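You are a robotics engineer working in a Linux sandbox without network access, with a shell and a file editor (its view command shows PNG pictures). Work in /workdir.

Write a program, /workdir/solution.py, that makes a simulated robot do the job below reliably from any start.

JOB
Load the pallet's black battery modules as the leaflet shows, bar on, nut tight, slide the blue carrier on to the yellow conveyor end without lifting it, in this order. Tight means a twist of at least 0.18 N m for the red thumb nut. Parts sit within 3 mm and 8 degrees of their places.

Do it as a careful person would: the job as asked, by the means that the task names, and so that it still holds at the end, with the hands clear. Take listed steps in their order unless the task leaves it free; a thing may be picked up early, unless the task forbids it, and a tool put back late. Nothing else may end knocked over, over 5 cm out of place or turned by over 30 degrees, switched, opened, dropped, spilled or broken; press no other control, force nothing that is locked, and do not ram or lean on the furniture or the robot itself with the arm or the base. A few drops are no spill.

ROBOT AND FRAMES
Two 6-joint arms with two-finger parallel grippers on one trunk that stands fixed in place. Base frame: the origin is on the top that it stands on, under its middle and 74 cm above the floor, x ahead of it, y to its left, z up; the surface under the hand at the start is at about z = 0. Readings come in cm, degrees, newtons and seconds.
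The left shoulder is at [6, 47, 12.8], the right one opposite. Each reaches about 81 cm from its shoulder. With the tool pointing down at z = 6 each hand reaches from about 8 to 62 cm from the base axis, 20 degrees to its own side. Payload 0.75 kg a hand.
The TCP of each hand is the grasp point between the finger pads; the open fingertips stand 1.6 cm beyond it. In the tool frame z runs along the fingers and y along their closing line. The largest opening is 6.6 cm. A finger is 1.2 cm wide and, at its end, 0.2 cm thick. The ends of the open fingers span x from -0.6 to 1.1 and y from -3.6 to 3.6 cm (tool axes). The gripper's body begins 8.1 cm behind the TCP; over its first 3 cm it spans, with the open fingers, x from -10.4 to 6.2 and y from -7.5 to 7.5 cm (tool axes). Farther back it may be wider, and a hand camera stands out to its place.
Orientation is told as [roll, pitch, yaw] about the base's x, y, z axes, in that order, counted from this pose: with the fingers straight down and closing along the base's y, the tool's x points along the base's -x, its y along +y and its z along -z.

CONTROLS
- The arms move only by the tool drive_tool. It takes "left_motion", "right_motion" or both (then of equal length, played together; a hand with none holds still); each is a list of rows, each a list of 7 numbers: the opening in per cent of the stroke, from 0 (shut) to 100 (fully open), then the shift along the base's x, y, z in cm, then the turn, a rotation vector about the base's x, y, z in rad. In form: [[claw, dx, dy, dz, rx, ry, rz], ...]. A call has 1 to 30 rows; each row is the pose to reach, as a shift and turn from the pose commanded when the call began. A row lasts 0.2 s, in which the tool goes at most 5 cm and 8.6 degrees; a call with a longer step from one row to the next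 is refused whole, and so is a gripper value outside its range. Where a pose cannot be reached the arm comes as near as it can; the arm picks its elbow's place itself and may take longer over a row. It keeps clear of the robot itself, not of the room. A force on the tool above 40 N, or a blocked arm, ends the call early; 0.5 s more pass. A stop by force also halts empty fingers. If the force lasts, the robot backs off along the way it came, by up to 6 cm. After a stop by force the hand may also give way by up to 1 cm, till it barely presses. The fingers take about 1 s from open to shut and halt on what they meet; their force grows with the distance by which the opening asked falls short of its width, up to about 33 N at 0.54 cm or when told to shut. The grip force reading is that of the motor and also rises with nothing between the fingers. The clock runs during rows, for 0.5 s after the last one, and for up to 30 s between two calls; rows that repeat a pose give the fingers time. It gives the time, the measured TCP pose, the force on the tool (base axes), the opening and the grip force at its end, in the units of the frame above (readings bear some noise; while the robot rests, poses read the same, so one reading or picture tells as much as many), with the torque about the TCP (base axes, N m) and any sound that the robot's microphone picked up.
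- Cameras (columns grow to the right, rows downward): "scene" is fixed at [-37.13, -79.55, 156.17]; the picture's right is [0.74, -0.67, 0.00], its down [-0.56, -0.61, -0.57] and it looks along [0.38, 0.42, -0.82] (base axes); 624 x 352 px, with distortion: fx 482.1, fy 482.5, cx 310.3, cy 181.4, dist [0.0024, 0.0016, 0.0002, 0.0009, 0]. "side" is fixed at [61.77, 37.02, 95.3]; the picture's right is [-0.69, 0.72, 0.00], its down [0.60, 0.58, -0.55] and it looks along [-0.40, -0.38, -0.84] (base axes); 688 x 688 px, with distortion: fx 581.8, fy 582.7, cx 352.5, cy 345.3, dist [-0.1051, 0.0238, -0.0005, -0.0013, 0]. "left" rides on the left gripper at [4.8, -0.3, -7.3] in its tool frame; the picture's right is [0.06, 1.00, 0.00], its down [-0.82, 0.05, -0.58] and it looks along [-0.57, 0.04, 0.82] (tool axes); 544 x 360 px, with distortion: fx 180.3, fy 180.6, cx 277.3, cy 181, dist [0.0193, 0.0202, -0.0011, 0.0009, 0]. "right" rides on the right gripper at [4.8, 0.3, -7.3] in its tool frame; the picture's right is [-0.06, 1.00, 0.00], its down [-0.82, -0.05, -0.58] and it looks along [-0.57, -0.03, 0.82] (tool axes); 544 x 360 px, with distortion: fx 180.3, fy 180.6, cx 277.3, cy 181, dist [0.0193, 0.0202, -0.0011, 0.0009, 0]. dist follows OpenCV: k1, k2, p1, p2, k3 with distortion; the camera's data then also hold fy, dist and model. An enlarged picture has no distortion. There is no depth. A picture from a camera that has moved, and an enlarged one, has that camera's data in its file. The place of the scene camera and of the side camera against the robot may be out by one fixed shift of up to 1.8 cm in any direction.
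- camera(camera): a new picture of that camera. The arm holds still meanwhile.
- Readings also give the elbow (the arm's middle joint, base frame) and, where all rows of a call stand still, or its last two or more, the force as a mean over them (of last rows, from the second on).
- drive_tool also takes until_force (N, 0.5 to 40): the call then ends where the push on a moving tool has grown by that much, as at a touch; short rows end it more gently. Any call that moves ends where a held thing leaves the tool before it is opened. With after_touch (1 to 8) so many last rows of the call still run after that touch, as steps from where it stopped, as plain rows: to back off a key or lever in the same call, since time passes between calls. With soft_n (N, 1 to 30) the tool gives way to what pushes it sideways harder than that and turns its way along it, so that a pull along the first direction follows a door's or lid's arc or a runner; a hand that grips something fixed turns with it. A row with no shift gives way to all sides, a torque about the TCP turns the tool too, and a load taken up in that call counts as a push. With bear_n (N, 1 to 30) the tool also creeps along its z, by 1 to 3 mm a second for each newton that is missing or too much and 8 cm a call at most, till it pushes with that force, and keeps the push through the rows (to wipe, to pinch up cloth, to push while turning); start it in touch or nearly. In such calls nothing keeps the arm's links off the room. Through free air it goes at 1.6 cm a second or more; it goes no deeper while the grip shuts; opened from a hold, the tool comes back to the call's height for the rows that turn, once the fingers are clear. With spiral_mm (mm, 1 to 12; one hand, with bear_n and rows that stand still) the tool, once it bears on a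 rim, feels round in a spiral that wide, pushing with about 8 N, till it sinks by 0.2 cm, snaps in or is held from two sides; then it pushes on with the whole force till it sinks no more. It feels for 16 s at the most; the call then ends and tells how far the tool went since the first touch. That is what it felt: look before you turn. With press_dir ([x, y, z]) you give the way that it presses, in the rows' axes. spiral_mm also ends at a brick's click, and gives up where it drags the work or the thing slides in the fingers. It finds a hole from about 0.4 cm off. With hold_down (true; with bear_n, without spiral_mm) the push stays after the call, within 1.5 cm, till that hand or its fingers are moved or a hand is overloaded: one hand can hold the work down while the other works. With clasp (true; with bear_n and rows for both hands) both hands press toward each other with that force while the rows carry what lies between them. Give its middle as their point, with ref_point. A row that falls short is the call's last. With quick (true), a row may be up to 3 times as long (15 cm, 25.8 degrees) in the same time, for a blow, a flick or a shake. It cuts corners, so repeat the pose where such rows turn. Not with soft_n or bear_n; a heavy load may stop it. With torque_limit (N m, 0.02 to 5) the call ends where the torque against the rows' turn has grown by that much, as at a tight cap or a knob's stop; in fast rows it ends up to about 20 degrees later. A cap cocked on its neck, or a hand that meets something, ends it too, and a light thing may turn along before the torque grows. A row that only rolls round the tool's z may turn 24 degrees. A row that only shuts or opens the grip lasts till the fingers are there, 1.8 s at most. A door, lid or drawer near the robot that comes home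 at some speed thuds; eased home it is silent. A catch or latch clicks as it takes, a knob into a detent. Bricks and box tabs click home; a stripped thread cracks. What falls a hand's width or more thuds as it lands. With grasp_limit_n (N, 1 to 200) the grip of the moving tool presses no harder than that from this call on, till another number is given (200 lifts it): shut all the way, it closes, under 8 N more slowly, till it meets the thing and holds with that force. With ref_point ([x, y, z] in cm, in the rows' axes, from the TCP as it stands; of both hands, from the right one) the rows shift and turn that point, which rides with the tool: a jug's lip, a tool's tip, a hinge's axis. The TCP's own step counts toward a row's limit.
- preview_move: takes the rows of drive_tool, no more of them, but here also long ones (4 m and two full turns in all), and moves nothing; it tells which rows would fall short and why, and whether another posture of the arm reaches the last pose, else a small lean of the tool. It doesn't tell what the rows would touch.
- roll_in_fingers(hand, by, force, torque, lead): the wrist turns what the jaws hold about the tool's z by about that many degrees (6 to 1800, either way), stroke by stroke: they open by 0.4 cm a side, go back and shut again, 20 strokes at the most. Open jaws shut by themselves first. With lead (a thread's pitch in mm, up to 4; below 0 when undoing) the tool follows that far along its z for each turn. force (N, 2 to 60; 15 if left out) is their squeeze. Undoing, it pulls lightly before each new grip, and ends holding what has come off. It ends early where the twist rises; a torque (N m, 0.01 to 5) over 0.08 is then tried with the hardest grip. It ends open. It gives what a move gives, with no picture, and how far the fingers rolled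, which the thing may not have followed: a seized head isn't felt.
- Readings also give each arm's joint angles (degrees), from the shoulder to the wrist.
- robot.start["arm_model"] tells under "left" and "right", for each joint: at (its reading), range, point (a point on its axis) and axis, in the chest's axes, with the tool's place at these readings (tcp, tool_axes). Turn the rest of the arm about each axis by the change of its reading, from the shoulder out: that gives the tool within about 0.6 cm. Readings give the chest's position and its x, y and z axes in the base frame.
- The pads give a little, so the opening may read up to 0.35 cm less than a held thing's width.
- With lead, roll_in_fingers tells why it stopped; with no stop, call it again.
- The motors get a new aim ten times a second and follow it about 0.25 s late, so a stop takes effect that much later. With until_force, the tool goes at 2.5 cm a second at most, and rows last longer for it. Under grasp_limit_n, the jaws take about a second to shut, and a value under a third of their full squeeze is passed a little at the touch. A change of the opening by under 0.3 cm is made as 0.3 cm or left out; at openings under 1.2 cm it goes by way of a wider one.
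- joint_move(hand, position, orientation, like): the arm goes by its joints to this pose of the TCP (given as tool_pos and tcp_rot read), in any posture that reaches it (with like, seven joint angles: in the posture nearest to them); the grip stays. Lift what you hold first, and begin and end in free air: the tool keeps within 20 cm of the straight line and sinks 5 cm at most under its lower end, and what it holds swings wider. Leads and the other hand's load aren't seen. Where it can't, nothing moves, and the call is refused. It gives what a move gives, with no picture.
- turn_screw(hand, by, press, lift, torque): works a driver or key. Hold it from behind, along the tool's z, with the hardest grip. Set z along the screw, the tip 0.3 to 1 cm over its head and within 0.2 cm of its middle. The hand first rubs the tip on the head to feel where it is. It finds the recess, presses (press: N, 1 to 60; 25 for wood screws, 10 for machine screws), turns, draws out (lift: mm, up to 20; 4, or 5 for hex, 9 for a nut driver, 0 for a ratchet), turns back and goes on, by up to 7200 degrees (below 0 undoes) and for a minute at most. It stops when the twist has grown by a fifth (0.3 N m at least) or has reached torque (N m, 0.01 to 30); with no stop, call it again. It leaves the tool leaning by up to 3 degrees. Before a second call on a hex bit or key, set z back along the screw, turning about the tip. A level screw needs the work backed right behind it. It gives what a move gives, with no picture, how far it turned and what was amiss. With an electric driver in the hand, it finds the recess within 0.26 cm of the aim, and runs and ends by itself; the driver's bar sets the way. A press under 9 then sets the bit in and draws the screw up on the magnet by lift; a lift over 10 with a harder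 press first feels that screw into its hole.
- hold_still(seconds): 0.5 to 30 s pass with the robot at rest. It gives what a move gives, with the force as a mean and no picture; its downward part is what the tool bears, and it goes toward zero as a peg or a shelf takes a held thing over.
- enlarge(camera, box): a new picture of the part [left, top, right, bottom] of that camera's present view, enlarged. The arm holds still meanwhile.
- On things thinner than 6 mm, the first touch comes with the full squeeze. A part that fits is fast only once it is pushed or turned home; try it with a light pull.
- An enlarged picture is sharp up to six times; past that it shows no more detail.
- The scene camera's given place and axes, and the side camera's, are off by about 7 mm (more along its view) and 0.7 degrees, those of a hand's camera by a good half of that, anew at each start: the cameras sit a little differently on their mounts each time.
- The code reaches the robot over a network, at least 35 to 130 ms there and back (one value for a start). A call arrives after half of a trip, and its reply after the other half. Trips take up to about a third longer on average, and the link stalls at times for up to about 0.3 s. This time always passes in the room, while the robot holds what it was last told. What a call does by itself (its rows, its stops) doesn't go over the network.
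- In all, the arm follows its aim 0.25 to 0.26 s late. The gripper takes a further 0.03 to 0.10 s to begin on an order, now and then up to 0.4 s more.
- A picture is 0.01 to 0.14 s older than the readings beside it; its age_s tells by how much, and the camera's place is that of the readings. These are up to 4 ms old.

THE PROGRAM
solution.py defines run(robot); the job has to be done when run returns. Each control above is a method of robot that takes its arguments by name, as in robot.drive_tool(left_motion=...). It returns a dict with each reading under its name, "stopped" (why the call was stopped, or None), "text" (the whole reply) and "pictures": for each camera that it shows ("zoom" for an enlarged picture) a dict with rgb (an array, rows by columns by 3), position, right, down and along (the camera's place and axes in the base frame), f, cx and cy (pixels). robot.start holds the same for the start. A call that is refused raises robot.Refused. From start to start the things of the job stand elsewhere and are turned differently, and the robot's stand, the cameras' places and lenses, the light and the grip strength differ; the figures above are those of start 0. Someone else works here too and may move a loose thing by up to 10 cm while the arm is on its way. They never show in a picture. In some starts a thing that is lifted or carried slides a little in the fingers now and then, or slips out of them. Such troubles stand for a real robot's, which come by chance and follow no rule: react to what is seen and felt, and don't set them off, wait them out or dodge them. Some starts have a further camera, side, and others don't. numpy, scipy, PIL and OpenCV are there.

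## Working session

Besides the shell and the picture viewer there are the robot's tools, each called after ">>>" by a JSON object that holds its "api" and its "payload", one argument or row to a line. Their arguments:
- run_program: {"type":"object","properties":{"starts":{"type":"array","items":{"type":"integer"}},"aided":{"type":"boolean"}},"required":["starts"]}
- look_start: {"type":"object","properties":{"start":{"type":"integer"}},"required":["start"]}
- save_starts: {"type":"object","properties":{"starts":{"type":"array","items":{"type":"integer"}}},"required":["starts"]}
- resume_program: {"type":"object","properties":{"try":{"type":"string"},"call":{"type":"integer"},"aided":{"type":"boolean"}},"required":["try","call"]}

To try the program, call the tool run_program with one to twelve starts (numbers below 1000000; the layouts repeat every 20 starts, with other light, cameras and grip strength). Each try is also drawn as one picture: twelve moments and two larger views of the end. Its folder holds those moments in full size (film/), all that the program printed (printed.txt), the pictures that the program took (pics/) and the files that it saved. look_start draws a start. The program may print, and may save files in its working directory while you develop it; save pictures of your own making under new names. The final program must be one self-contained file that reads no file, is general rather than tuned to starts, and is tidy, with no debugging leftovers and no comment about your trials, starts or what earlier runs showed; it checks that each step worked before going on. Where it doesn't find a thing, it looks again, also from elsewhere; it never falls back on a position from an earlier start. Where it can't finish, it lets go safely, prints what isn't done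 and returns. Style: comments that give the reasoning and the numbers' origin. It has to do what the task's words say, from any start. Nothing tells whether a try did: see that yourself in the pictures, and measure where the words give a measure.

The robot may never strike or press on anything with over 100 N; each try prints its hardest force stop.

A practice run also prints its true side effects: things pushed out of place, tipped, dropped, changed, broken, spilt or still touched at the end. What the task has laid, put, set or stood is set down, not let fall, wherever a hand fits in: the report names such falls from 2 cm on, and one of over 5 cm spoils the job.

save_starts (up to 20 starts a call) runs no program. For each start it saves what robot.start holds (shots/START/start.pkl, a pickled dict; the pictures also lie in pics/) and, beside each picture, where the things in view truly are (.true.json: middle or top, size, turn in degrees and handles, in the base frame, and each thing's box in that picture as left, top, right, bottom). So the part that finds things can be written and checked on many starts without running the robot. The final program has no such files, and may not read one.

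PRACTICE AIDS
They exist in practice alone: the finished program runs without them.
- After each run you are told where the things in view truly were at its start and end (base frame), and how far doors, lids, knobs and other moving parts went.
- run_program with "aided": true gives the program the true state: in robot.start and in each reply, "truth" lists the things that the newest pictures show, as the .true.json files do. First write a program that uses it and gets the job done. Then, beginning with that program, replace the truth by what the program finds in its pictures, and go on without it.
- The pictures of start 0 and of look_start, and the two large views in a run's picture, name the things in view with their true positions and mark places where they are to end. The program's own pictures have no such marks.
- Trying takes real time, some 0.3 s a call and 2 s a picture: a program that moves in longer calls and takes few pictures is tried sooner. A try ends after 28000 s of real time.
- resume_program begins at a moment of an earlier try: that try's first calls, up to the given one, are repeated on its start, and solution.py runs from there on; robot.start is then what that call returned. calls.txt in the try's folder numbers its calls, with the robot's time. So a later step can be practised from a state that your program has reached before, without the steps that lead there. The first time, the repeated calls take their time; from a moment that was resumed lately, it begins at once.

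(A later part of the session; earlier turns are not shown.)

```bash
cd /workdir; grep -n "" runs/029_start117/log.txt | sed -n 150,195p | cut -c1-200; cat src/c_arm.py
```

```text
150:[117] see_held module 70/1.00 69/0.99 13/0.25 70/1.00 70/1.00 [ 36.76 -18.01  26.81] h1.6 t0.3 inhand [ 0.16 -0.04 -1.07] d[-0.07 -0.15 -0.06] [ 0.1  0.1 -1. ] 
151:[118] move r t=193 to [ 36.68 -17.92  16.08] h89.8 t0.3 err [ 0.08 -0.02 -0.03] 0.6deg F[ 0.7 -0.3  1.4] w4.51
152:[119] see_held module 65/1.00 64/0.98 13/0.22 65/1.00 64/0.98 [ 36.75 -18.23  17.12] h1.3 t0.4 inhand [ 0.17 -0.05 -1.08] d[ 0.01 -0.   -0.01] [ 0.2  0.2 -0. ] 
153:[119] see_carrier 270/0.91 270/0.91 [ 32.67 -14.77   7.05] h0.8 t0.1
154:[120] move r t=194 to [ 36.67 -17.83  15.17] h89.7 t0.2 err [ 0.09  0.15 -0.09] 0.5deg F[0.1 0.9 0.4] w4.51
155:[121] move r t=195 to [ 36.67 -17.83  15.17] h89.7 t0.2 err [-0.18  0.15 -0.47] 0.6deg F[ 3.6  3.8 -0.8] w4.51
156:[122] move r t=196 to [ 36.67 -17.83  15.17] h89.7 t0.2 err [-0.07  0.04 -0.16] 0.3deg F[-0.2  0.2 -4.1] w4.51
157:[123] move r t=198 to [ 36.67 -17.83  12.65] h89.7 t0.2 err [0.1  0.03 0.35] 0.5deg F[-0.5  1.  11.5] w4.51
158:[124] see_held module 69/1.00 69/1.00 18/0.25 69/1.00 69/1.00 [ 36.72 -18.05  14.09] h0.5 t0.2 inhand [ 0.14 -0.04 -1.07] d[-0.03  0.    0.01] [-0.3  0.4  0. ] 
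159:[125] move r t=199 to [ 36.68 -17.9   13.02] h89.4 t0.6 err [ 0.09  0.09 -0.03] 0.2deg F[ 0.7  2.1 12.3] w4.51
160:[126] grip r 5.5 -> 5.5 f0.0
161:[127] move r t=202 to [ 36.72 -17.89  16.8 ] h89.6 t0.3 err [-0.01 -0.01 -0.35] 0.7deg F[ 0.4  0.  -1.6] w5.5
162:[128] move r t=206 to [ 24.98 -41.    27.  ] h-0.0 t0.0 err [-0.08 -0.07  0.01] 0.3deg F[2.9 1.4 1.8] w5.5
163:[129] move l t=209 to [14.05 10.54 16.07] h36.0 t0.0 err [-0.1   0.07 -0.4 ] 0.5deg F[ 0.4 -0.7  1.8] w5.47
164:[130] note module 31/0.78 28/0.70 29/0.40 17/0.24 24/0.52 16/0.35 25/0.35 22/0.47
165:        [13.83 10.48 12.59] h144.0 t0.0
166:[131] move l t=211 to [14.08 10.66 11.59] h36.0 t0.0 err [ 0.09 -0.03 -0.03] 0.3deg F[ 0.9 -1.3  2.1] w5.47
167:[132] grip l 3.7 -> 4.5 f27.0
168:[133] move l t=218 to [14.82 -3.31 16.42] h-108.3 t0.2 err [-0.06 -0.07 -0.3 ] 0.4deg F[-2.   7.1 -3.8] w4.5
169:[134] see_held module 59/0.91 58/0.89 11/0.16 58/0.89 58/0.89 [14.83 -3.1  17.24] h-0.2 t0.7 inhand [ 0.34  0.1  -1.06] d[-0.01  0.03 -0.03] [ 0.4 -0.1 -0. ] 
170:[135] move l t=220 to [14.81 -3.3   9.04] h-108.3 t0.4 err [ 0.28  0.1  -0.09] 0.4deg F[-0.4 -2.5  0.3] w4.5
171:[136] move l t=222 to [14.81 -3.3   7.19] h-108.3 t0.4 err [-0.06 -0.07  0.15] 0.3deg F[ 1.4 -1.9 10.8] w4.5
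172:[137] move l t=223 to [14.75 -3.36  7.34] h-108.2 t0.6 err [-0.  0.  0.] 0.0deg F[ 1.7 -1.6 10.6] w4.5
173:[138] grip l 5.5 -> 5.5 f0.2
174:[139] move l t=227 to [14.75 -3.36 11.35] h-108.2 t0.6 err [-0.13  0.03 -0.55] 0.5deg F[-0.3  0.8 -2.5] w5.5
175:[140] move l t=232 to [24.98 41.   27.  ] h-0.0 t0.0 err [-0.19 -0.    0.09] 0.8deg F[-0.6 -1.2 -2.2] w5.5
176:[141] move r t=236 to [15.16 -2.86 12.1 ] h42.1 t0.0 err [-0.03 -0.13 -0.31] 0.3deg F[0.4 0.9 2.7] w5.5
177:[142] note module 72/1.00 72/1.00 12/0.75 10/0.59 26/0.36 36/0.50 31/0.43 10/0.31
178:        [14.62 -3.26  8.67] h179.0 t0.0
179:[143] move r t=240 to [ 24.98 -41.    27.  ] h-0.0 t0.0 err [-0.24 -0.04  0.07] 0.6deg F[ 0.4  1.2 -2.3] w5.5
180:[144] move l t=243 to [25.07 22.09 16.5 ] h-49.0 t0.0 err [-0.01  0.08 -0.37] 0.6deg F[ 0.4 -0.3  0.7] w5.5
181:[145] note module 34/0.47 30/0.42 19/0.26 21/0.50 15/0.37 21/0.29 26/0.36 17/0.61
182:        [25.95 29.04 12.82] h-26.0 t0.0
183:        [24.96 22.33 12.83] h23.0 t0.0
184:[146] move l t=246 to [25.16 22.1  11.83] h-49.0 t0.0 err [ 0.09 -0.01 -0.04] 0.1deg F[0.6 0.3 2.6] w5.5
185:[147] grip l 3.7 -> 4.5 f26.1
186:[148] move l t=250 to [15.17  2.67 16.41] h-72.0 t0.1 err [-0.01 -0.07 -0.24] 0.2deg F[-0.6  5.  -4. ] w4.5
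187:[149] see_held module 62/0.94 61/0.92 9/0.16 63/0.95 61/0.92 [15.03  2.89 17.21] h-0.1 t0.4 inhand [ 0.31  0.07 -0.99] d[-0.06  0.14  0.05] [-0.3  0.1 -0. ] 
188:[150] move l t=251 to [15.02  2.68  9.11] h-72.0 t0.4 err [ 0.21 -0.   -0.15] 0.1deg F[-0.2 -1.8  1.3] w4.5
189:[151] move l t=253 to [15.02  2.68  7.26] h-72.0 t0.4 err [-0.01 -0.01  0.24] 0.4deg F[ 1.2 -1.3 13.1] w4.5
190:[152] move l t=254 to [15.01  2.67  7.5 ] h-71.6 t0.4 err [0.   0.   0.01] 0.1deg F[ 2.2 -1.  10.7] w4.5
191:[153] grip l 5.5 -> 5.5 f0.1
192:[154] move l t=257 to [15.03  2.67 11.52] h-71.6 t0.3 err [-0.1   0.   -0.41] 0.4deg F[-0.4  0.6 -2.7] w5.5
193:[155] move l t=262 to [24.98 41.   27.  ] h-0.0 t0.0 err [-0.19  0.15  0.12] 0.3deg F[ 0.3  0.1 -1.7] w5.5
194:[156] move r t=266 to [15.21  3.19 12.19] h42.4 t0.0 err [-0.03  0.06 -0.39] 0.3deg F[1.2 1.1 1. ] w5.5
195:[157] note module 72/1.00 72/1.00 71/0.99 72/1.00 18/0.53 14/0.41 19/0.44 14/0.33
# ---------------------------------------------------------------------------------------------
# The arms

def finger_points(width, side, length=9.6):
    """Points on a finger: a wedge that grows from its tip to the size given for the body."""
    return np.array([(x, side * (width / 2 + y), TIP_Z - h)
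                     for h in np.arange(0, length + 0.01, 0.4)
                     for x in np.linspace(TIP_X[0] - 0.2 * h, TIP_X[1] + (0.22 if h < 6 else 0.33) * h, 4)
                     for y in (0, 0.2 + 0.43 * h)])


def gripper_points(width):
    """The fingers, and the undersides of their rail, of the front mount and of the camera."""
    rail = [(x, y, -8.1) for x in (-3.5, 0, 3.5) for y in np.linspace(-7.5, 7.5, 11)]
    mount = [(x, y, -8.1) for x in np.linspace(-10.4, 6.2, 12) for y in (-3, 0, 3)]
    camera = [(x, y, -6.2) for x in (3.5, 6.2) for y in (-1.5, 1.5)]
    return np.vstack([finger_points(width, -1), finger_points(width, 1), rail, mount, camera])


def clearance(points, pillars):
    """Least distance of points from upright pillars (x, y, radius, top)."""
    pillars = np.asarray(pillars, float)
    aside = norm(points[:, None, :2] - pillars[:, :2], axis=2) - pillars[:, 2]
    return np.maximum(aside, points[:, None, 2] - pillars[:, 3]).min()


class Arm:
    """One arm. Its poses are true ones: the readings' joint angles plus calibrated offsets."""

    JOINTS = [0, 1, 3, 4, 5, 6]     # the readings list seven angles; the third joint doesn't exist
    # Friction leaves each joint this far behind its command (measured by small steps to and fro).
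    BAND = np.radians([0.12, 1.0, 0.45, 0.12, 0.2, 0.16])
    # Gravity bends the shoulder and the elbow by this much for each cm of lever, and for each N held.
    SAG, LOAD_SAG = np.radians([[0, 0.02, 0.007, 0, 0, 0], [0, 0.0014, 0.0028, 0, 0, 0]])

    def __init__(self, robot, side):
        self.robot, self.side = robot, side
        self.sign = 1 if side == "left" else -1
        model, chest = robot.start["arm_model"][side], np.array(robot.start["chest position"])
        self.zero = np.radians(model["at"])[self.JOINTS]
        self.limits = np.radians(model["range"])[self.JOINTS]
        self.limits[2, 0] = np.radians(14)      # the elbow is straight at 11 degrees: never flip it
        self.points = np.array(model["point"])[self.JOINTS] + chest
        self.axes = unit(np.array(model["axis"])[self.JOINTS])
        self.tool = frame(Rotation.from_matrix(np.array(model["tool_axes"]).T).as_matrix(),
                          np.array(model["tcp"]) + chest)
        self.offset = np.zeros(6)
        self.slack = np.zeros(6)                # where each joint stands in its friction band
        self.opening = STROKE                   # the opening asked for
        self.pressed = False                    # whether the command lies beyond something touched
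        self.unsure = True                      # whether the command is ill known: at first, after a stop
        self.held, self.in_hand = None, None    # the part in the fingers, and its pose in the tool frame
        self.read(robot.start)
        self.command = self.q                   # the joint angles of the pose last commanded
        picture = robot.start["pictures"].get(side) or robot.camera(camera=side)["pictures"][side]
        self.told_mount = inv(self.forward(self.q)) @ told_pose(picture)
        self.mount = self.told_mount
        self.whole = View(picture, told_pose(picture))

    def forward(self, q, jacobian=False):
        pose, axes, points = np.eye(4), [], []
        for axis, point, angle in zip(self.axes, self.points, q - self.zero):
            axes.append(pose[:3, :3] @ axis)
            points.append(at(pose, point))
            turn = rot(axis * angle)
            pose = pose @ frame(turn, point - turn @ point)
        pose = pose @ self.tool
        if jacobian:
            return pose, np.c_[np.cross(axes, pose[:3, 3] - np.array(points)), axes].T
        return pose

    def inverse(self, pose, q):
        """Joint angles near q for a pose, and by how much they miss it."""
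        weights = np.array([1, 1, 1, 20, 20, 20])   # a turn counts as at the 20 cm of the hand
        for _ in range(40):
            now, jac = self.forward(q, jacobian=True)
            miss, jac = gap(now, pose) * weights, jac * weights[:, None]
            if norm(miss) < 1e-3:
                break
            step = np.linalg.solve(jac.T @ jac + np.eye(6) * (0.05 + 2 * norm(miss)), jac.T @ miss)
            q = np.clip(q + step, *self.limits.T)
        return q, norm(miss)

    def stretch(self, pose):
        """From the shoulder to the wrist, 20 cm behind the TCP: 60.6 cm with the elbow straight."""
        return norm(at(pose, (0, 0, -20)) - self.points[1])

    def may_reach(self, pose):
        """A quick test. The headings allowed lie under 180 degrees apart, so turns go the right way round."""
        return -126 <= self.sign * heading(pose) <= 51 and self.stretch(pose) < 60.4

    def reaches(self, pose):
        """Whether the pose leaves the elbow and the wrist room for corrections."""
        if not self.may_reach(pose):
            return False
        out = pose[:2, 3] - self.points[1, :2]
        waist = -self.sign * np.degrees(np.arctan2(out[1], out[0]))
        guess = np.radians([waist, 15, 70, 0, 95, waist + self.sign * heading(pose)])
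        q, miss = self.inverse(pose, np.clip(guess, *self.limits.T))
        q = np.degrees(q)
        return miss < 0.02 and 27 < q[2] < 168 and 15 < q[4] < 122 and abs(q[5]) < 168

    def drawn_in(self, pose):
        """The pose, moved toward the shoulder as far as it takes to be reached."""
        inward = unit((self.points[1] - pose[:3, 3]) * [1, 1, 0])
        for distance in np.arange(0, 45, 1.5):
            nearer = frame(pose[:3, :3], pose[:3, 3] + inward * distance)
            if self.reaches(nearer):
                return nearer
        raise Mishap("the arm doesn't reach that far")

    def read(self, reply):
        self.reply = reply
        turn = Rotation.from_euler("xyz", reply[self.side + "_tcp_rot"], degrees=True).as_matrix()
        told = frame(turn @ DOWN, reply[self.side + "_tool_pos"])
        # The pose is told more finely than the joint angles are.
        self.q = self.inverse(told, np.radians(reply[self.side + "_joint angles"])[self.JOINTS])[0]
        self.width = reply[self.side + "_grip_width"]

    @property
    def pose(self):
        return self.forward(self.q + self.offset)

    @property
    def push(self):
        """The upward force on the tool, the joints' friction included."""
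        return self.reply[self.side + "_ft_force"][2]

    @property
    def twist(self):
        """The torque against a clockwise roll, the joint's friction included."""
        return self.reply[self.side + "_torque"][2]

    def holding(self, pose):
        """The tool's pose that brings the held part to this one."""
        return pose @ inv(self.in_hand)

    def sag(self, q):
        weight = self.held.weight if self.held else 0
        return self.forward(q, jacobian=True)[1][2] * (self.SAG + weight * self.LOAD_SAG)

    def send(self, steps, command, **options):
        """Send steps as rows, with the opening asked for; gives why the call stopped, if it did."""
        rows = [[100 * self.opening / STROKE, *map(float, step)] for step in steps]
        self.read(self.robot.drive_tool(**{self.side + "_motion": rows}, **options))
        # A row that is out of reach also ends a call.
        stopped = self.reply["stopped"] or next((key for key in self.reply if "out of reach" in key), None)
        self.command = command
        if stopped:     # the command is now where the tool was, and the tool has sunk a little since
            self.command, self.slack, self.unsure = self.q + self.sag(self.q) / 2, np.zeros(6), True
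        return stopped

    def drive(self, commands, **options):
        """Go through commanded joint angles, in rows within a row's limits of 5 cm and 8.6 degrees."""
        poses = [self.forward(self.command)]
        for pose in map(self.forward, commands):
            last = poses[-1]
            step = gap(last, pose)
            parts = int(max(norm(step[:3]) / 4.8, norm(step[3:]) / np.radians(8.2))) + 1
            poses += [shifted(last, step * k / parts) for k in range(1, parts + 1)]
        for first in range(0, len(poses) - 1, 30):
            steps = [gap(poses[first], pose) for pose in poses[first + 1:first + 31]]
            stopped = self.send(steps, commands[-1], **options)
            if self.held and self.width < self.held.width - 0.55:
                self.held = None
                raise Mishap("it slipped out of the fingers")
            if stopped:
                raise Mishap(stopped)

    def roll(self, degrees, **options):
        """Turn the wrist alone, clockwise as seen from above; False if that was stopped."""
        axis = self.forward(self.command)[:3, 2]
        angles = np.radians(np.linspace(0, degrees, int(abs(degrees) / 23) + 2))
        command = self.command - self.sign * angles[-1] * np.eye(6)[5]
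        return not self.send([(0, 0, 0, *axis * angle) for angle in angles], command, **options)

    @property
    def wrist(self):
        """The wrist's angle in degrees, counted like roll()."""
        return -self.sign * np.degrees(self.command[5])

    def renew_command(self):
        """Rows count from the command, so after a stop it is set anew, by an absolute move."""
        pose = self.forward(self.command)
        angles = Rotation.from_matrix(pose[:3, :3] @ DOWN).as_euler("xyz", degrees=True)
        try:
            self.read(self.robot.joint_move(hand=self.side, position=pose[:3, 3].tolist(),
                                            orientation=angles.tolist()))
        except self.robot.Refused:
            return
        self.slack = np.clip(self.command - self.q - self.sag(self.q), -self.BAND, self.BAND)
        self.unsure, self.pressed = False, True

    def move(self, *waypoints, speed=4.0, pressing=False, **options):
        """Go through the waypoints in straight lines, at `speed` cm a row.

        Each joint is commanded ahead by its sag, and by its friction band in the direction in
        which it moves. What these two leave unexplained here still holds after a short step.
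        """
        q, slack, start, commands = self.q, self.slack, self.pose, []
        rest = 0 if self.pressed else self.command - q - slack - self.sag(q)
        for goal in waypoints:
            step = gap(start, goal)
            length = max(norm(step[:3]), np.degrees(norm(step[3:])) / 1.8)
            pace = np.ones(int(length / speed) + (2 if length > 0.6 * speed else 1))
            pace[[0, -1]] = 0.5                 # gentle starts and stops keep the corners sharp
            for part in np.cumsum(pace) / pace.sum():
                ahead, miss = self.inverse(shifted(start, step * part), q + self.offset)
                if miss > 0.1:
                    raise Mishap("the arm doesn't reach that far")
                ahead = ahead - self.offset
                q, slack = ahead, np.clip(slack + 10 * (ahead - q), -self.BAND, self.BAND)
                rest = rest * np.exp(-max(length - 4, 0) / len(pace) / 8)
                commands.append(q + slack + self.sag(q) + rest)
            start = goal
        short = abs(q - self.q).max() < 0.05
        self.slack, self.pressed = slack, pressing
        self.drive(commands + commands[-1:], **options)
        if pressing:
            return
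        if norm(gap(start, self.pose)[:3]) > 1.8:       # in free air it ends within 1 cm
            self.pressed = self.unsure = True
            raise Mishap("the hand was held up on its way")
        if short:                               # a joint that stayed put didn't cross its band
            self.slack = np.clip(slack + q - self.q, -self.BAND, self.BAND)

    def settle(self, goal, point=(0, 0, TIP_Z), within=0.06):
        """Correct until a point that rides with the tool is that near its place, sideways."""
        for _ in range(4):
            miss = at(goal, point) - at(self.pose, point)
            turn = np.degrees(norm(gap(self.pose, goal)[3:]))
            if norm(miss[:2]) < within and abs(miss[2]) < 0.12 + 2 * within and turn < 0.5 + 4 * within:
                break
            if miss[2] < -0.5 and self.push > 15:
                self.pressed = True
                raise Mishap("something is in the hand's way")
            self.move(goal)

    def press(self, goal, force):
        """Go down to a pose, and command ever deeper until the soft joints push with that force."""
        for depth in (0.35, 0.9, 1.5, 2.2):
            self.move(raised(goal, -depth), speed=1.0, pressing=True)
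            if self.push > force:
                break

    def grip(self, opening, force=200):
        self.opening, self.held = min(opening, STROKE), None
        self.drive([self.command] * 3, grasp_limit_n=force)

    def holds(self, width):
        return width - 0.55 < self.width < width + 0.3      # the pads give by up to 0.35 cm

    def look(self, points=None, margin=12, widest=340, past_fingers=True):
        """A picture from the hand: whole, or enlarged to what it holds of these points."""
        if points is None:
            picture = self.robot.camera(camera=self.side)["pictures"][self.side]
        else:
            size = np.array(self.whole.grey.shape[::-1])
            pixels = np.clip(self.whole.pix(points, self.pose @ self.mount), 0, size)
            low, high = pixels.min(axis=0) - margin, pixels.max(axis=0) + margin
            # Past six times there is no more detail; under 1.6 times rims and grooves blur away.
            half = size / 2 * np.clip(((high - low) / size).max(), 1 / 6, widest / size[0])
            middle = np.clip((low + high) / 2, half, size - half)
            box = [int(round(x)) for x in (*(middle - half), *(middle + half))]
            picture = self.robot.enlarge(camera=self.side, box=box)["pictures"]["zoom"]
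        self.q = self.inverse(told_pose(picture) @ inv(self.told_mount), self.q)[0]
        view = View(picture, self.pose @ self.mount)
        for side in (-1, 1) if past_fingers else ():
            view.cover(at(self.pose, finger_points(self.width, side, 7.2)))
        return view


def calibrate(arms, sights, fingers, carrier):
    """Fit the arms' joint offsets and camera mounts, and the carrier's place, to what was seen.

    sights: (arm, joint readings, carrier in the camera's frame, weight of that fit).
    fingers: for an arm, the tool in the camera's frame, as its fingertips show it.
    """
    # What is known beforehand: offsets of about 2 degrees, mounts off by 4 mm and 0.4 degrees.
    sigma = np.concatenate([np.radians([2] * 6), [0.4] * 3, np.radians([0.4] * 3)])
    floor = spread(0.025, 0.025, 0.06, 0.05)        # what six offsets leave unexplained
    whiten = [np.linalg.cholesky(inv(inv(weight) + floor)).T for *_, weight in sights]
    finger_sigma = np.concatenate([[0.05, 0.04, 0.03], np.radians([1, 1, 0.25])])

    def unpack(x):
        parts = {arm: x[3 + 12 * k:15 + 12 * k] * sigma for k, arm in enumerate(arms)}
        place = frame(about_z(heading(carrier) + x[2]), (*(carrier[:2, 3] + x[:2]), RIM_Z))
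        return place, {arm: (p[:6], shifted(arm.told_mount, p[6:])) for arm, p in parts.items()}

    def misses(x):
        place, models = unpack(x)
        rows = [x[:3] / 10, x[3:]]
        for (arm, q, seen, _), scale in zip(sights, whiten):
            offset, mount = models[arm]
            rows.append(scale @ gap(place, arm.forward(q + offset) @ mount @ seen))
        for arm, seen in fingers.items():
            rows.append(gap(np.eye(4), models[arm][1] @ seen) / finger_sigma)
        return np.concatenate(rows)

    fit = least_squares(misses, np.zeros(3 + 12 * len(arms)))
    fit = least_squares(misses, fit.x, loss="soft_l1", f_scale=2)
    place, models = unpack(fit.x)
    for arm in arms:
        arm.offset, arm.mount = models[arm]
    return place, np.sqrt(np.mean(fit.fun ** 2))
```

```bash
cd /workdir; cat src/e_cell.py src/g_job.py
```

```text
# ---------------------------------------------------------------------------------------------
# The work cell: what stands where, and how the hands get about in it

class Cell:
    FREE_Z = RIM_Z + STUD_TOP + TIP_Z + 2.0     # at this height an empty hand clears everything
    # Places from which a hand looks at the carrier to calibrate itself: cm back toward the
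    # shoulder, cm aside, height, lean, roll and twist. They differ in every joint.
    STANCES = [(6, 0, 29, 12, 0, 0), (2, 6, 22, 4, -10, 40), (20, 0, 23, 28, 0, 0),
               (3, -6, 23, 16, 12, -25), (0, 0, 22, 0, 0, 10), (10, 5, 27, 20, -12, 25),
               (8, -4, 25, 10, 6, -10)]

    def __init__(self, robot):
        self.robot = robot
        self.arms = self.left, self.right = Arm(robot, "left"), Arm(robot, "right")
        self.carrier = None
        self.module, self.fallen, self.bar, self.nut = Module(), Fallen(), Bar(), Nut()
        self.loaded = []        # numbers of the filled pockets

    def seat(self, pocket, carrier=None):
        return (self.carrier if carrier is None else carrier) @ frame(place=(*POCKETS[pocket], SEAT_Z))

    def cylinders(self):
        """All that stands up from the bench, as (pose of the top, radius, length)."""
        modules = self.module.loose + [self.seat(pocket) for pocket in self.loaded]
        post = (raised(self.carrier, STUD_TOP), POST_R, STUD_TOP + POCKET_DEPTH)
        return [post] + [(module, MODULE_R, MODULE_H) for module in modules]

    def pillars(self, but):
        """What a hand has to keep clear of, as (x, y, radius, top), but for the thing at a pose."""
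        rails = [(*at(self.carrier, (x, y, 0))[:2], 1.0, RAIL_Z)
                 for x in (-RAIL_X, RAIL_X) for y in np.arange(-48, 16, 1.5)]
        return np.array(rails + [(0, 0, MAST_R, 10)] + [
            (*top[:2, 3], radius, top[2, 3]) for top, radius, _ in self.cylinders() if apart(top, but) > 1.5])

    def park(self, arm):
        """Fold an arm up in front of its own shoulder, out of the other's way."""
        home = frame(DOWN, arm.points[1] * [1, 1, 0] + (19, -6 * arm.sign, 27))
        if apart(arm.pose, home) > 3:
            self.travel(arm, home, self.FREE_Z)

    def travel(self, arm, goal, height):
        """Straight up to the height, across, and straight down to the goal, as far as the reach allows."""
        def above(pose):
            high = raised(pose, max(height - pose[2, 3], 0))
            return high if arm.stretch(high) < 60.4 else arm.drawn_in(high)

        if arm.unsure:
            arm.move(above(arm.pose), pressing=True)
            arm.renew_command()
        arm.move(*[above(pose) for pose in (arm.pose, goal) if pose[2, 3] < height - 0.3], goal)

    def go(self, arm, goal, height=FREE_Z):
        self.park(self.right if arm is self.left else self.left)
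        self.travel(arm, goal, height)

    def nearer(self, pose):
        """Both arms, the one nearer to a pose first."""
        return sorted(self.arms, key=lambda arm: norm(pose[:3, 3] - arm.points[1]))

    def look_down(self, arm, middle, reach):
        """A picture from above of a strip along a pose's y, `reach` to either side of it.

        The fingers leave a band free whose middle lies 11 degrees off the tool's z, toward them.
        """
        yaw = arm.sign * ((arm.sign * heading(middle) + 127) % 180 - 127)
        if not arm.held:
            arm.opening = STROKE
        for lean in (0, 6, 12, 18, 24):
            axes, sight = tool_axes(yaw, lean), -tool_axes(yaw, lean + 11)[:, 2]
            camera = middle[:3, 3] + sight * (37.3 - middle[2, 3]) / sight[2]
            pose = frame(axes, camera - axes @ arm.mount[:3, 3])
            if arm.reaches(pose):
                break
        self.go(arm, arm.drawn_in(pose))
        return arm.look(at(middle, rectangle(7, reach, 0, (2, 2), 1)[:, :3]), widest=400)

    def stance(self, arm, point, back, aside, height, lean=0, roll=0, twist=0):
        """A pose from which the hand's camera faces a point."""
        out = unit((point - arm.points[1]) * [1, 1, 0])
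        place = point * [1, 1, 0] - back * out + aside * arm.sign * np.cross(out, UP) + height * UP
        yaw = np.degrees(np.arctan2(out[1], out[0])) - arm.sign * twist
        yaw = arm.sign * np.clip(arm.sign * yaw, -120, 45)
        axes = about_z(yaw) @ rot([np.radians(-roll * arm.sign), 0, 0]) @ tool_axes(0, lean)
        return arm.drawn_in(frame(axes, place))

    def overviews(self, arm, bearings):
        """Whole pictures of the bench: from high up by a hand, then by the fixed cameras."""
        for bearing in bearings:
            point = arm.points[1] + about_z(-arm.sign * bearing)[:, 0] * 32
            self.go(arm, self.stance(arm, point, 0, 0, 32, 15))
            yield arm.look()
        self.park(arm)
        for name in ("side", "scene"):
            if name in self.robot.start["pictures"]:
                picture = self.robot.camera(camera=name)["pictures"][name]
                yield View(picture, told_pose(picture))

    def patches(self, arm, bearings, colour, height, least):
        """Poses of the patches of a colour that have at least that area, from view after view."""
        for view in self.overviews(arm, bearings):
            for area, outline in blobs(view, (35, 0, height), 70, colour)[:3]:
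                pose = long_axis_pose(outline, height)
                if area > least and any(norm(pose[:2, 3] - a.points[1, :2]) < 62 for a in self.arms):
                    yield pose

    def sight_carrier(self, arm, guess, stance, reach):
        """Fit the carrier's rims as an uncalibrated arm sees them; None if they aren't there."""
        try:
            self.go(arm, self.stance(arm, guess[:3, 3], *stance))
        except Mishap:
            return None
        view = arm.look(at(guess, rectangle(*PLATE, 0, (3, 5), 1)[:, :3]), margin=10 + 3 * reach)
        # Up to 6 degrees of error in the camera's aim make the carrier look 12 % nearer or farther.
        starts = scan(view, guess, rim_edges(20), reach, 8, range(-9, 10, 3),
                      np.linspace(0.88, 1.12, 7), top=4)
        fit = best_of(track(view, start, spread(2, 2, 5, 5), rim_edges(40), widths=(6, 5, 4, 3, 3, 2, 2, 1.5))
                      for start in starts)
        if fit.share < 0.5 or fit.count < 180:
            return None
        return arm, arm.q, inv(view.pose) @ fit.pose, fit.weight

    def sight_fingers(self, arm):
        """The share of the fingertips' outline that fits, and the tool in the camera's frame."""
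        edges = finger_edges(arm.width)
        view = arm.look(at(arm.pose, edges[:, :3]), past_fingers=False)
        # The camera may sit a centimetre off, most along its view, and other edges run beside the
        # outline. So start from many places, in a picture too dim for the edges within a finger.
        steps = product((-0.45, 0, 0.45), (-0.6, 0, 0.6), np.linspace(-1.4, 1.4, 5))
        starts = [frame(place=view.pose[:3, :3] @ step) @ arm.pose for step in steps]
        fit = best_of(track(view, start, spread(0.7, 0.7, 0.7, 0.7), edges, images=[view.grey / 3],
                            widths=(40, 30, 20, 12, 6, 3, 2, 2)) for start in starts)
        return fit.share, inv(view.pose) @ fit.pose

    def get_ready(self):
        """Find the carrier, and calibrate both arms on it."""
        for arm in self.arms:
            self.park(arm)
        for patch in self.patches(self.left, (65, 85, 40), is_blue, RIM_Z - 1, 60):
            guess = frame(place=(*patch[:2, 3], RIM_Z))     # the conveyor runs across the bench
            first = self.nearer(guess)[0]
            sight = self.sight_carrier(first, guess, self.STANCES[0], 9)
            if sight:
                break
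        else:
            raise Trouble("the carrier isn't to be seen")
        sights, fingers = [sight], {}
        self.carrier, _ = calibrate([first], sights, fingers, guess)
        for arm in sorted(self.arms, key=lambda arm: arm is not first):
            best = 0.7      # one finger and the other's front edge make up this share
            for stance in self.STANCES[arm is first:]:
                known = [sight for sight in sights if sight[0] is arm]
                if len(known) >= 5 and best > 0.9:
                    break
                sight = self.sight_carrier(arm, self.carrier, stance, 3 if known else 6)
                if sight:
                    sights.append(sight)
                    share, seen = self.sight_fingers(arm) if best <= 0.9 else (0, None)
                    if share > best:
                        best, fingers[arm] = share, seen
                    self.carrier, misfit = calibrate(self.arms, sights, fingers, self.carrier)
            if sum(sight[0] is arm for sight in sights) < 3:
                raise Trouble(f"the {arm.side} hand's camera doesn't make out the carrier")
        print(f"Calibrated on {len(sights)} pictures, with a misfit of {misfit:.1f} sigma.")

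    def see_carrier(self, view, hiding=()):
        """The carrier's pose as this view has it, or None. It may have rolled along the conveyor."""
        cov = spread(0.3, 0.15, 0.3, 0.5)
        edges = unhidden(view, self.carrier, rim_edges(60), self.cylinders() + list(hiding))
        edges = edges[view.shows(at(self.carrier, edges[:, :3]))]
        if len(edges) < 30:
            return None
        starts = [self.carrier] + scan(view, self.carrier, edges, 2.5, 12, top=2)
        fit = best_of(track(view, start, cov, edges, widths=(4, 3, 2, 2, 1.5)) for start in starts)
        if fit.share < 0.5 or fit.count < 25:
            return None
        self.carrier = frame(about_z(heading(fit.pose)), (*fit.pose[:2, 3], RIM_Z))
        return fit.pose

    def see_stud(self, arm):
        """Correct the carrier's place by the end of its stud; False if that isn't near its place."""
        end = raised(self.carrier, STUD_TOP)
        view = arm.look(at(end, circle(UP * 0, 1.5, 8, 1)[:, :3]))
        flat = circle(UP * 0, STUD_FLAT, 48, 1)
        sketch = np.vstack([flat, circle(UP * (STUD_FLAT - STUD_R), STUD_R, 48, 1)])
        images = [view.grey, -view.grey]        # bright steel may glare or look dull
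        for start in scan(view, end, sketch, 0.8, 45, top=2, images=images):
            fit = track(view, start, spread(0.1, 0.03, 0.1, 0.1), flat, widths=(4, 3, 3), images=images)
            if fit.count > 0.72 * len(flat):
                self.carrier = frame(self.carrier[:3, :3], (*fit.pose[:2, 3], RIM_Z))
                return True
        return False

    def find_again(self):
        """Find the carrier anew from above, by its lids or its empty pockets; gives the picture."""
        empty = [pocket for pocket in range(len(POCKETS)) if pocket not in self.loaded]
        by_lids = len(empty) <= len(self.loaded)
        pockets, height, radius, side = ((self.loaded, SEAT_Z + LID_Z, LID_R, -1) if by_lids
                                         else (empty, 0, RIM_IN, 1))
        rings = np.vstack([circle((*POCKETS[pocket], height), radius, 32, side) for pocket in pockets])
        for along in (0, -10, 10):
            middle = self.carrier @ frame(place=(0, along, 0))
            view = self.look_down(self.nearer(middle)[0], raised(middle, height), 14)
            images = self.module.images(view) if by_lids else [view.grey]
            fit = best_of(track(view, start, spread(0.5, 0.3, 0.3, 1), rings, widths=(4, 3, 2, 2), images=images)
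                          for start in scan(view, middle, rings, 11, 9, images=images))
            if fit.count > 0.5 * len(rings):
                self.carrier = frame(self.carrier[:3, :3], (*fit.pose[:2, 3], RIM_Z))
                return view
        raise Trouble("the carrier is no longer to be seen")


# ---------------------------------------------------------------------------------------------
# The job

class Job(Handler):
    TWIST = 0.26            # N m: well over the 0.18 asked for, and under the 0.33 at which the pads slip
    STROKE_END = 150        # degrees: the wrist turns from minus this to plus this, of its 175

    def insert_module(self, pocket, arm, seat):
        """Aim the module's foot at the pocket, both seen in one picture, and press it home."""
        self.carry(arm, seat)
        for _ in range(3):
            tool = arm.holding(seat)
            if not arm.may_reach(tool) or self.room(self.module, tool, self.pillars(seat)) < 0:
                raise Mishap("it sits askew in the fingers")
            arm.move(arm.holding(raised(seat, POCKET_DEPTH + self.HOVER)), speed=3)
            view = self.see_held(arm, at(seat, circle(-UP * SEAT_Z, 7, 8, 1)[:, :3]))
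            carrier = self.see_carrier(view, [(arm.pose @ arm.in_hand, MODULE_R, MODULE_H)])
            if carrier is None:
                raise Mishap("its pocket isn't where it was")
            seat = self.seat(pocket, carrier)
            arm.settle(arm.holding(raised(seat, POCKET_DEPTH + 0.6)), at(arm.in_hand, -UP * MODULE_H), 0.12)
            arm.press(arm.holding(seat), 7)
            self.see_held(arm)
            # On the rim it would stand 1.4 cm or more too high.
            if abs((arm.pose @ arm.in_hand)[2, 3] - seat[2, 3]) < 0.5:
                self.let_go(arm)
                self.loaded.append(pocket)
                return
        raise Mishap("it won't go into its pocket")

    def check_module(self, pocket, view):
        """Strike a module off as loaded unless this view, or one from elsewhere, shows it seated."""
        part, seat = self.module, self.seat(pocket)
        others = (self.look_down(self.nearer(seat)[0], seat @ frame(place=step), 8)
                  for step in ((0, 0, 0), (-3, 5, 0)))
        for view in chain([view], others):
            for seen in part.spot(view, seat, 1.5, part.STANDING)[:1]:
                if norm(gap(seat, seen)[:3]) < 0.6 and abs(heading(inv(seat) @ seen)) < 6:
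                    return
        self.loaded.remove(pocket)
        self.search(part, seat)

    def load_modules(self):
        """Fill the pockets, then look at all of them; what is amiss is taken and put in again."""
        for _ in range(3):
            for pocket, (x, y) in enumerate(POCKETS):
                if pocket not in self.loaded:
                    self.fetch(self.module, (x, y, SEAT_Z), partial(self.insert_module, pocket))
            view, self.module.loose = self.find_again(), []
            for pocket in range(len(POCKETS)):
                self.check_module(pocket, view)
            if len(self.loaded) == len(POCKETS):
                return
        raise Trouble("the modules don't all sit as the leaflet shows")

    def aim_at_stud(self, arm, place, aside, aheads):
        """Hold the part so far beside and ahead of the stud that it is seen; gives the place, corrected."""
        on_carrier = inv(self.carrier) @ place
        forward = about_z(heading(arm.holding(place)))[:, 0]
        for ahead in aheads:
            self.carry(arm, frame(place=ahead * forward + (aside, 0, 0)) @ place)
            if self.see_stud(arm):
                return self.carrier @ on_carrier
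        raise Mishap("the stud isn't where it was")

    def lay_bar(self, arm, place):
        """The hole clears the stud by 2.5 mm a side; then the post's chamfer leads it home."""
        over = STUD_TOP - SEAT_Z
        for force in (9, 13, 17):
            place = self.aim_at_stud(arm, place, -5.2, (0.5, -0.7, 2.0))
            arm.move(arm.holding(raised(place, over + self.HOVER)), speed=2)
            arm.settle(arm.holding(raised(place, over + 0.7)), arm.in_hand[:3, 3], 0.12)
            arm.press(arm.holding(place), force)
            self.see_held(arm)
            # On the chamfer it would lie 0.65 cm or more too high.
            if abs((arm.pose @ arm.in_hand)[2, 3] - place[2, 3]) < 0.35:
                self.let_go(arm)
                return
        raise Mishap("it won't go over the post")

    def fit_bar(self):
        self.fetch(self.bar, (0, 0, SEAT_Z + BAR_T), self.lay_bar)

    def start_nut(self, arm, place):
        """Slip the nut over the stud as far as its thread, and screw it down."""
        for force in (6, 8, 10):
            place = self.aim_at_stud(arm, place, 0, (1.8, 3.0, 4.2))
            arm.move(arm.holding(raised(place, 0.8)), speed=1.5)
            arm.settle(arm.holding(raised(place, 0.45)), at(arm.in_hand, -UP * NUT_H), 0.05)
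            arm.press(arm.holding(raised(place, -NUT_FREE)), force)
            self.see_held(arm)
            nut = arm.pose @ arm.in_hand
            if nut[2, 3] < place[2, 3] - NUT_FREE / 2 and apart(nut, place) < 0.4:
                try:
                    return self.tighten(arm, nut)
                finally:
                    arm.grip(self.nut.opening)
                    arm.move(raised(arm.pose, 4), speed=2.5)
                    arm.roll(-arm.wrist)
        raise Mishap("it won't go over the stud")

    def see_nut(self, arm, nut):
        """The nut on the stud, seen between the open fingers, or else from higher up."""
        for _ in range(3):
            view = arm.look(at(nut, circle(UP * 0, 2.4, 8, 1)[:, :3]))
            seen = self.nut.spot(view, levelled(nut), 1.6, self.nut.STANDING, scales=(0.92, 1, 1.08))
            if seen:
                return levelled(seen[0])
            arm.move(raised(arm.pose, 1.5))
        raise Mishap("it isn't on the stud")

    def pull_tight(self, arm, friction):
        """Turn the seated nut on in small steps; gives the greatest twist beyond the joint's friction."""
        best, readings = 0, [0]
        while best < self.TWIST and len(readings) < 14 and arm.wrist < 168:
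            arm.roll(5)                     # the twist grows by about 0.01 N m a degree
            readings.append(arm.twist - friction)
            best = max(best, np.mean(readings[-2:]))    # two readings halve the noise
            if readings[-1] < best - 0.1:
                break                       # the pads have slipped over a lobe
        return best

    def tighten(self, arm, nut):
        """Run the held nut down by strokes of the wrist, each centred anew, and pull it tight."""
        part, friction, pulls = self.nut, [0.05], []
        seated = RIM_Z + CLAMPED_Z
        for _ in range(18):                 # its 8 mm of M8 thread take 8 strokes
            low = nut[2, 3] < seated + 0.45
            if arm.roll(self.STROKE_END - arm.wrist, torque_limit=0.12):
                friction.append(arm.twist)
            elif low:
                pulls.append(self.pull_tight(arm, np.median(friction)))
            else:
                arm.roll(-40)               # it binds far above the bar: ease it, and go on
            arm.move(arm.pose, pressing=True)
            arm.grip(part.opening)
            arm.move(raised(arm.pose, 1))   # so that the fingertips don't sweep the bar round
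            # A weak grip slips short of the twist aimed at; then twice 0.19 N m has to do.
            if pulls and (pulls[-1] > self.TWIST - 0.04 or sum(pull > 0.19 for pull in pulls) > 1):
                if self.see_nut(arm, nut)[2, 3] > seated + 0.35:
                    break
                print(f"The nut is down on the bar, and tight with {max(pulls):.2f} N m.")
                return
            arm.roll(-self.STROKE_END - arm.wrist)
            nut = self.see_nut(arm, nut)
            tool = frame(tool_axes(heading(arm.pose)), nut[:3, 3] + UP * (TIP_Z - part.depths[0]))
            arm.settle(tool, within=0.13)
            arm.grip(part.width - SQUEEZE)
            # Until the thread has caught, the nut has to be pushed on to it; then the hand only
            # follows it, by the 1 mm that a stroke takes it down.
            if nut[2, 3] > seated + 0.6:
                arm.press(arm.pose, 5)
            else:
                arm.move(raised(arm.pose, -0.1), pressing=True)
        raise Trouble("the nut doesn't come tight on the bar")

    def fit_nut(self):
        self.fetch(self.nut, (0, 0, STUD_TOP + NUT_H), self.start_nut)

    def find_end(self, arm):
        """The carrier's place at the yellow stop, looked for down the conveyor."""
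        for along in (-2.5, -1.7, -3.3):
            middle = self.carrier @ frame(place=(0, along * PLATE[1], STOP_Z - RIM_Z))
            view = self.look_down(arm, middle, 22)
            for _, outline in blobs(view, middle[:3, 3], 28, is_yellow)[:3]:
                x, y = ((outline - middle[:2, 3]) @ middle[:2, :2]).T
                # Only the stop lies between the rails. Its back is the edge that nothing mirrors.
                across = y[abs(x) < 5]
                back = across[across < across.min(initial=99) + 0.6]
                if len(back) > 25 and view.shows(at(middle, [(0, back.min() - 1, 0)])).all():
                    return middle @ frame(place=(0, back.mean() + STOP_T + PLATE[1], RIM_Z - STOP_Z))
        raise Trouble("the yellow end isn't to be seen")

    def follow_nut(self, arm):
        """Find the clamped carrier from above, by the nut on its axis."""
        for along in (0, -10, 10):
            top = self.carrier @ frame(place=(0, along, CLAMPED_Z))
            seen = self.nut.spot(self.look_down(arm, top, 11), top, 11, self.nut.STANDING)
            if seen:
                self.carrier = frame(self.carrier[:3, :3], (*seen[0][:2, 3], RIM_Z))
                return
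        raise Trouble("the loaded carrier isn't to be seen")

    def walk(self, arm, end):
        """Hold the carrier by its bar and walk it up to the stop, at the height where it stands."""
        # Across the bar between the two leading pairs of modules, the fingertips just above them.
        grip = frame(tool_axes(90), (0, (POCKETS[0][1] + POCKETS[1][1]) / 2, SEAT_Z + 0.25 + TIP_Z))
        arm.opening = STROKE
        self.go(arm, raised(self.carrier @ grip, 3))
        nut = self.see_nut(arm, raised(self.carrier, CLAMPED_Z))
        tool = frame(self.carrier[:3, :3], nut[:3, 3] - UP * CLAMPED_Z) @ grip
        arm.move(raised(tool, 1.3), tool, speed=1.5)
        arm.settle(tool, within=0.15)
        arm.grip(BAR_W - SQUEEZE)
        if not arm.holds(BAR_W):
            raise Mishap("the fingers missed the bar")
        in_hand = inv(arm.pose) @ frame(end[:3, :3], (*nut[:2, 3], RIM_Z))
        # 5 cm a second; the last cm at half that, and 0.8 cm of the soft joints' give more.
        for short, speed in (1.0, 1.0), (-0.8, 0.4):
            goal = end @ frame(place=(0, short, -0.1))
            arm.move(goal @ inv(in_hand), speed=speed, pressing=True)
        self.carrier = frame(end[:3, :3], (*(arm.pose @ in_hand)[:2, 3], RIM_Z))

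    def send_off(self):
        arm = self.right
        end = self.find_end(arm)
        for _ in range(5):
            self.follow_nut(arm)
            if at(inv(end), self.carrier[:3, 3])[1] < 0.4:
                print("The carrier stands on the yellow end, against the stop.")
                return
            try:
                self.walk(arm, end)
            except Mishap as mishap:
                print(f"The carrier: {mishap}.")
            arm.grip(STROKE)
            arm.move(raised(arm.pose, 3), speed=1.5)
        raise Trouble("the carrier doesn't stay at the stop")

    def withdraw(self):
        """Set down what a hand still holds, and take both hands clear."""
        for arm in self.arms:
            if arm.held:
                self.put_aside(arm)
        for arm in self.arms:
            arm.grip(max(arm.opening, min(arm.width + 0.9, STROKE)))
            self.park(arm)


def run(robot):
    job = Job(robot)
    steps = [("finding the carrier", job.get_ready), ("loading the modules", job.load_modules),
             ("putting the bar on", job.fit_bar), ("tightening the nut", job.fit_nut),
             ("sliding the carrier", job.send_off)]
    for number, (_, step) in enumerate(steps):
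        try:
            step()
        except (Trouble, Mishap, robot.Refused) as trouble:
            print(f"Stopped: {trouble}. Not done: {', '.join(name for name, _ in steps[number:])}.")
            break
    try:
        job.withdraw()
    except (Mishap, robot.Refused) as trouble:
        print(f"The hands couldn't be taken clear: {trouble}.")
```

```bash
cd /workdir; cat dev/rp.py; ls runs/029_start117 | head -20; ls runs/029_start117/pics | head -40; cat src/b_vision.py | sed -n 1,120p
```

```text
"""Replay a recorded run through the current code (with the shim). from rp import *"""
import pickle,sys,glob,types,cv2,numpy as np
sys.path.insert(0,'/workdir/dev')
from plot import grid
class End(BaseException): pass
def calls(run): return pickle.load(open(glob.glob(f'/workdir/runs/{run}*/calls.pkl')[0],'rb'))
def load(own=None):
    m=types.ModuleType('s')
    src=open(glob.glob(f'/workdir/runs/{own}*/solution.py')[0]).read() if own else open('/workdir/dev/sol.py').read()+open('/workdir/dev/shim.py').read()
    exec(compile(src,'sol','exec'),m.__dict__);return m
def replay(run,stop=10**9,own=False,m=None):
    start,C=calls(run);m=m or load(run if own else None)
    class Refused(Exception): pass
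    class Fake:
        def __init__(s): s.start,s.Refused,s.k=start,Refused,0
        def __getattr__(s,name):
            def call(**k):
                if s.k>=min(len(C),stop): raise End
                n,_,rep=C[s.k]
                if n!=name: print('diverged at',s.k,n,name); raise End
                s.k+=1
                if isinstance(rep,str): raise Refused(rep)
                return rep
            return call
    J=m.Job.__init__
    def init(s,*a): m.JOB=s;J(s,*a)
    m.Job.__init__=init
    try: m.run(Fake(),save=False)
    except End: pass
    return m
def pic(C,n):
    return np.asarray(list(C[n-1][2]['pictures'].values())[0]['rgb'])
def draw(m,v,pose,E,gamma=.7,col=(255,0,0),im=None):
    if im is None: im=(255*(v.rgb/255)**gamma*(0.7+0.3*v.free[...,None])).astype(np.uint8).copy()
    if pose is not None:
        for p in v.pix(m.at(pose,E[:,:3])): cv2.circle(im,(int(p[0]*16),int(p[1]*16)),10,col,-1,cv2.LINE_AA,4)
    return im
def show(m,ns,cols=3,gamma=.7,k=0):
    ims=[]
    for n in ns:
        V=[x for x in m.VIEWS if x[0]==n];im=None
        groups={}
        for _,v,f,E in V: groups.setdefault(round(float(np.abs(E[:,:2]).max())),[]).append((v,f,E))
        for g,col in zip(groups.values(),[(255,0,0),(0,255,0),(255,255,0),(255,0,255)]*3):
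            v,f,E=max(g,key=lambda x:x[1].count);im=draw(m,v,f.pose,E,gamma,col,im)
        cv2.putText(im,str(n),(5,20),0,.6,(255,255,0),2);ims.append(im)
    grid(ims,cols,rgb=True)
calls.pkl
calls.txt
film
film.png
log.txt
pics
printed.txt
solution.py
000_left.json
000_left.png
000_right.json
000_right.png
000_scene.json
000_scene.png
000_side.json
000_side.png
010_left.json
010_left.png
014_zoom.json
014_zoom.png
016_zoom.json
016_zoom.png
017_zoom.json
017_zoom.png
020_zoom.json
020_zoom.png
022_zoom.json
022_zoom.png
025_zoom.json
025_zoom.png
029_zoom.json
029_zoom.png
030_zoom.json
030_zoom.png
032_zoom.json
032_zoom.png
035_zoom.json
035_zoom.png
037_zoom.json
037_zoom.png
040_zoom.json
040_zoom.png
042_left.json
042_left.png
045_left.json
045_left.png
047_left.json
047_left.png
# ---------------------------------------------------------------------------------------------
# Vision. A thing is modelled by its edges: each row holds a point, the edge's direction there and
# the direction toward the brighter side. Edges hold under any exposure and colour cast.

def sample(image, pixels):
    pixels = np.asarray(pixels, np.float32)
    grid = pixels.reshape(-1, pixels.shape[-2], 2)
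    values = cv2.remap(image, grid, None, cv2.INTER_LINEAR, borderMode=cv2.BORDER_REPLICATE)
    return values.reshape(pixels.shape[:-1] + image.shape[2:])


def told_pose(picture):
    axes = np.array([picture["right"], picture["down"], picture["along"]]).T
    return frame(Rotation.from_matrix(axes).as_matrix(), picture["position"])


class View:
    """A picture with its camera's pose; `free` is 1 where no finger or border is in the way."""

    def __init__(self, picture, pose):
        self.pose = pose
        self.rgb = np.asarray(picture["rgb"], np.float32)
        self.grey = cv2.GaussianBlur(self.rgb.mean(axis=2), (0, 0), 0.7)
        self.bluish = cv2.GaussianBlur(5 * (self.rgb[..., 2] - self.rgb[..., 0]), (0, 0), 1.3)
        self.green = cv2.GaussianBlur(self.rgb[..., 1], (0, 0), 0.7)
        self.focus = np.array([picture["f"], picture.get("fy", picture["f"])])
        self.centre = np.array([picture["cx"], picture["cy"]])
        self.dist = np.array(picture.get("dist", np.zeros(5)), float)
        self.free = np.zeros(self.grey.shape, np.float32)
        self.free[4:-4, 4:-4] = 1

    def pix(self, points, pose=None):
        local = at(inv(self.pose if pose is None else pose), points)
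        depth = np.maximum(local[..., 2], 0.5)
        x, y = np.clip(local[..., 0] / depth, -4, 4), np.clip(local[..., 1] / depth, -4, 4)
        k1, k2, p1, p2, k3 = self.dist
        r2 = x * x + y * y
        gain = 1 + r2 * (k1 + r2 * (k2 + r2 * k3))
        bent = [x * gain + 2 * p1 * x * y + p2 * (r2 + 2 * x * x),
                y * gain + p1 * (r2 + 2 * y * y) + 2 * p2 * x * y]
        return np.stack(bent, axis=-1) * self.focus + self.centre

    def shows(self, points):
        return sample(self.free, self.pix(points)) > 0.99

    def cover(self, points):
        """Mark what lies behind the convex hull of these points as hidden."""
        hull = cv2.convexHull(np.rint(np.clip(self.pix(points), -3e4, 3e4)).astype(np.int32))
        cv2.fillConvexPoly(self.free, hull, 0)
        cv2.polylines(self.free, [hull], True, 0, 7)

    def flat(self, pose, reach, per_cm):
        """The pixels of a square of pose's xy plane, for a picture of it as from straight above."""
        steps = np.arange(-round(reach * per_cm), round(reach * per_cm) + 1) / per_cm
        grid = np.stack(np.broadcast_arrays(steps[None, :], steps[:, None], 0.0), axis=-1)
        return self.pix(at(pose, grid))

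    def eye(self, pose):
        """The camera's place in a thing's frame."""
        return at(inv(pose), self.pose[:3, 3])


def circle(centre, radius, count, brighter):
    """brighter is 1 where the outside is the brighter side, -1 where the inside is."""
    angle = (np.arange(count) + 0.5) * 2 * np.pi / count
    out = np.c_[np.cos(angle), np.sin(angle), np.zeros(count)]
    return np.c_[np.asarray(centre) + radius * out, np.cross(UP, out), out * brighter]


def line(a, b, count, brighter):
    a, b = np.asarray(a, float), np.asarray(b, float)
    part = (np.arange(count)[:, None] + 0.5) / count
    return np.c_[a + part * (b - a), np.tile(unit(b - a), (count, 1)), np.tile(brighter, (count, 1))]


def rectangle(half_x, half_y, z, counts, brighter):
    """counts: points on each side along x and on each side along y."""
    return np.vstack(
        [line((-half_x, s * half_y, z), (half_x, s * half_y, z), counts[0], (0, s * brighter, 0))
         for s in (-1, 1)]
        + [line((s * half_x, -half_y, z), (s * half_x, half_y, z), counts[1], (s * brighter, 0, 0))
           for s in (-1, 1)])


def unhidden(view, pose, edges, cylinders):
    """The edges that no cylinder (pose of its top, radius, length) hides from the camera."""
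    keep = np.ones(len(edges), bool)
    for top, radius, length in cylinders:
        start = at(inv(top) @ pose, edges[:, :3])
        ray = view.eye(top) - start
        rise = np.where(abs(ray[:, 2]) < 1e-6, 1e-6, ray[:, 2])
        ends = np.sort([(-length - 0.1 - start[:, 2]) / rise, (0.1 - start[:, 2]) / rise], axis=0)
        low, high = np.maximum(ends[0], 0), np.minimum(ends[1], 1)
        nearest = -(start[:, :2] * ray[:, :2]).sum(1) / ((ray[:, :2] ** 2).sum(1) + 1e-9)
        miss = norm(start[:, :2] + np.clip(nearest, low, high)[:, None] * ray[:, :2], axis=1)
        keep &= (low > high) | (miss > radius + 0.1)
    return edges[keep]


def seek(images, pixels, normals, width):
    """Offset (to a fraction of a pixel) and strength of the best step up along each normal."""
    steps = np.arange(-width - 1, width + 1.01, 0.5)
    along = normals[:, ::-1] * [1, -1]
    across = pixels[:, None] + steps[:, None] * normals[:, None]
    profile = np.array([sum(sample(image, across + k * along[:, None]) for k in (-1.2, 0, 1.2)) / 3
                        for image in images])
    slope, steps = (profile[..., 2:] - profile[..., :-2]).max(axis=0), steps[2:-2]
    inner = slope[:, 1:-1]
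    peak = (inner >= slope[:, 2:]) & (inner >= slope[:, :-2])
    best = np.argmax(np.sqrt(np.maximum(inner, 0)) * peak * np.exp(-0.5 * (steps / width) ** 2), 1)
    row = np.arange(len(slope))
    a, b, c = slope[row, best], slope[row, best + 1], slope[row, best + 2]
    return steps[best] + 0.25 * (a - c) / np.minimum(a - 2 * b + c, -1e-6), b * peak[row, best]


class Fit:
    """A fitted pose; `count` edge points, `share` of those in sight, lie on an edge."""

    def __init__(self, pose, share=0.0, count=0, weight=np.zeros((6, 6))):
        self.pose, self.share, self.count, self.weight = pose, share, count, weight
```

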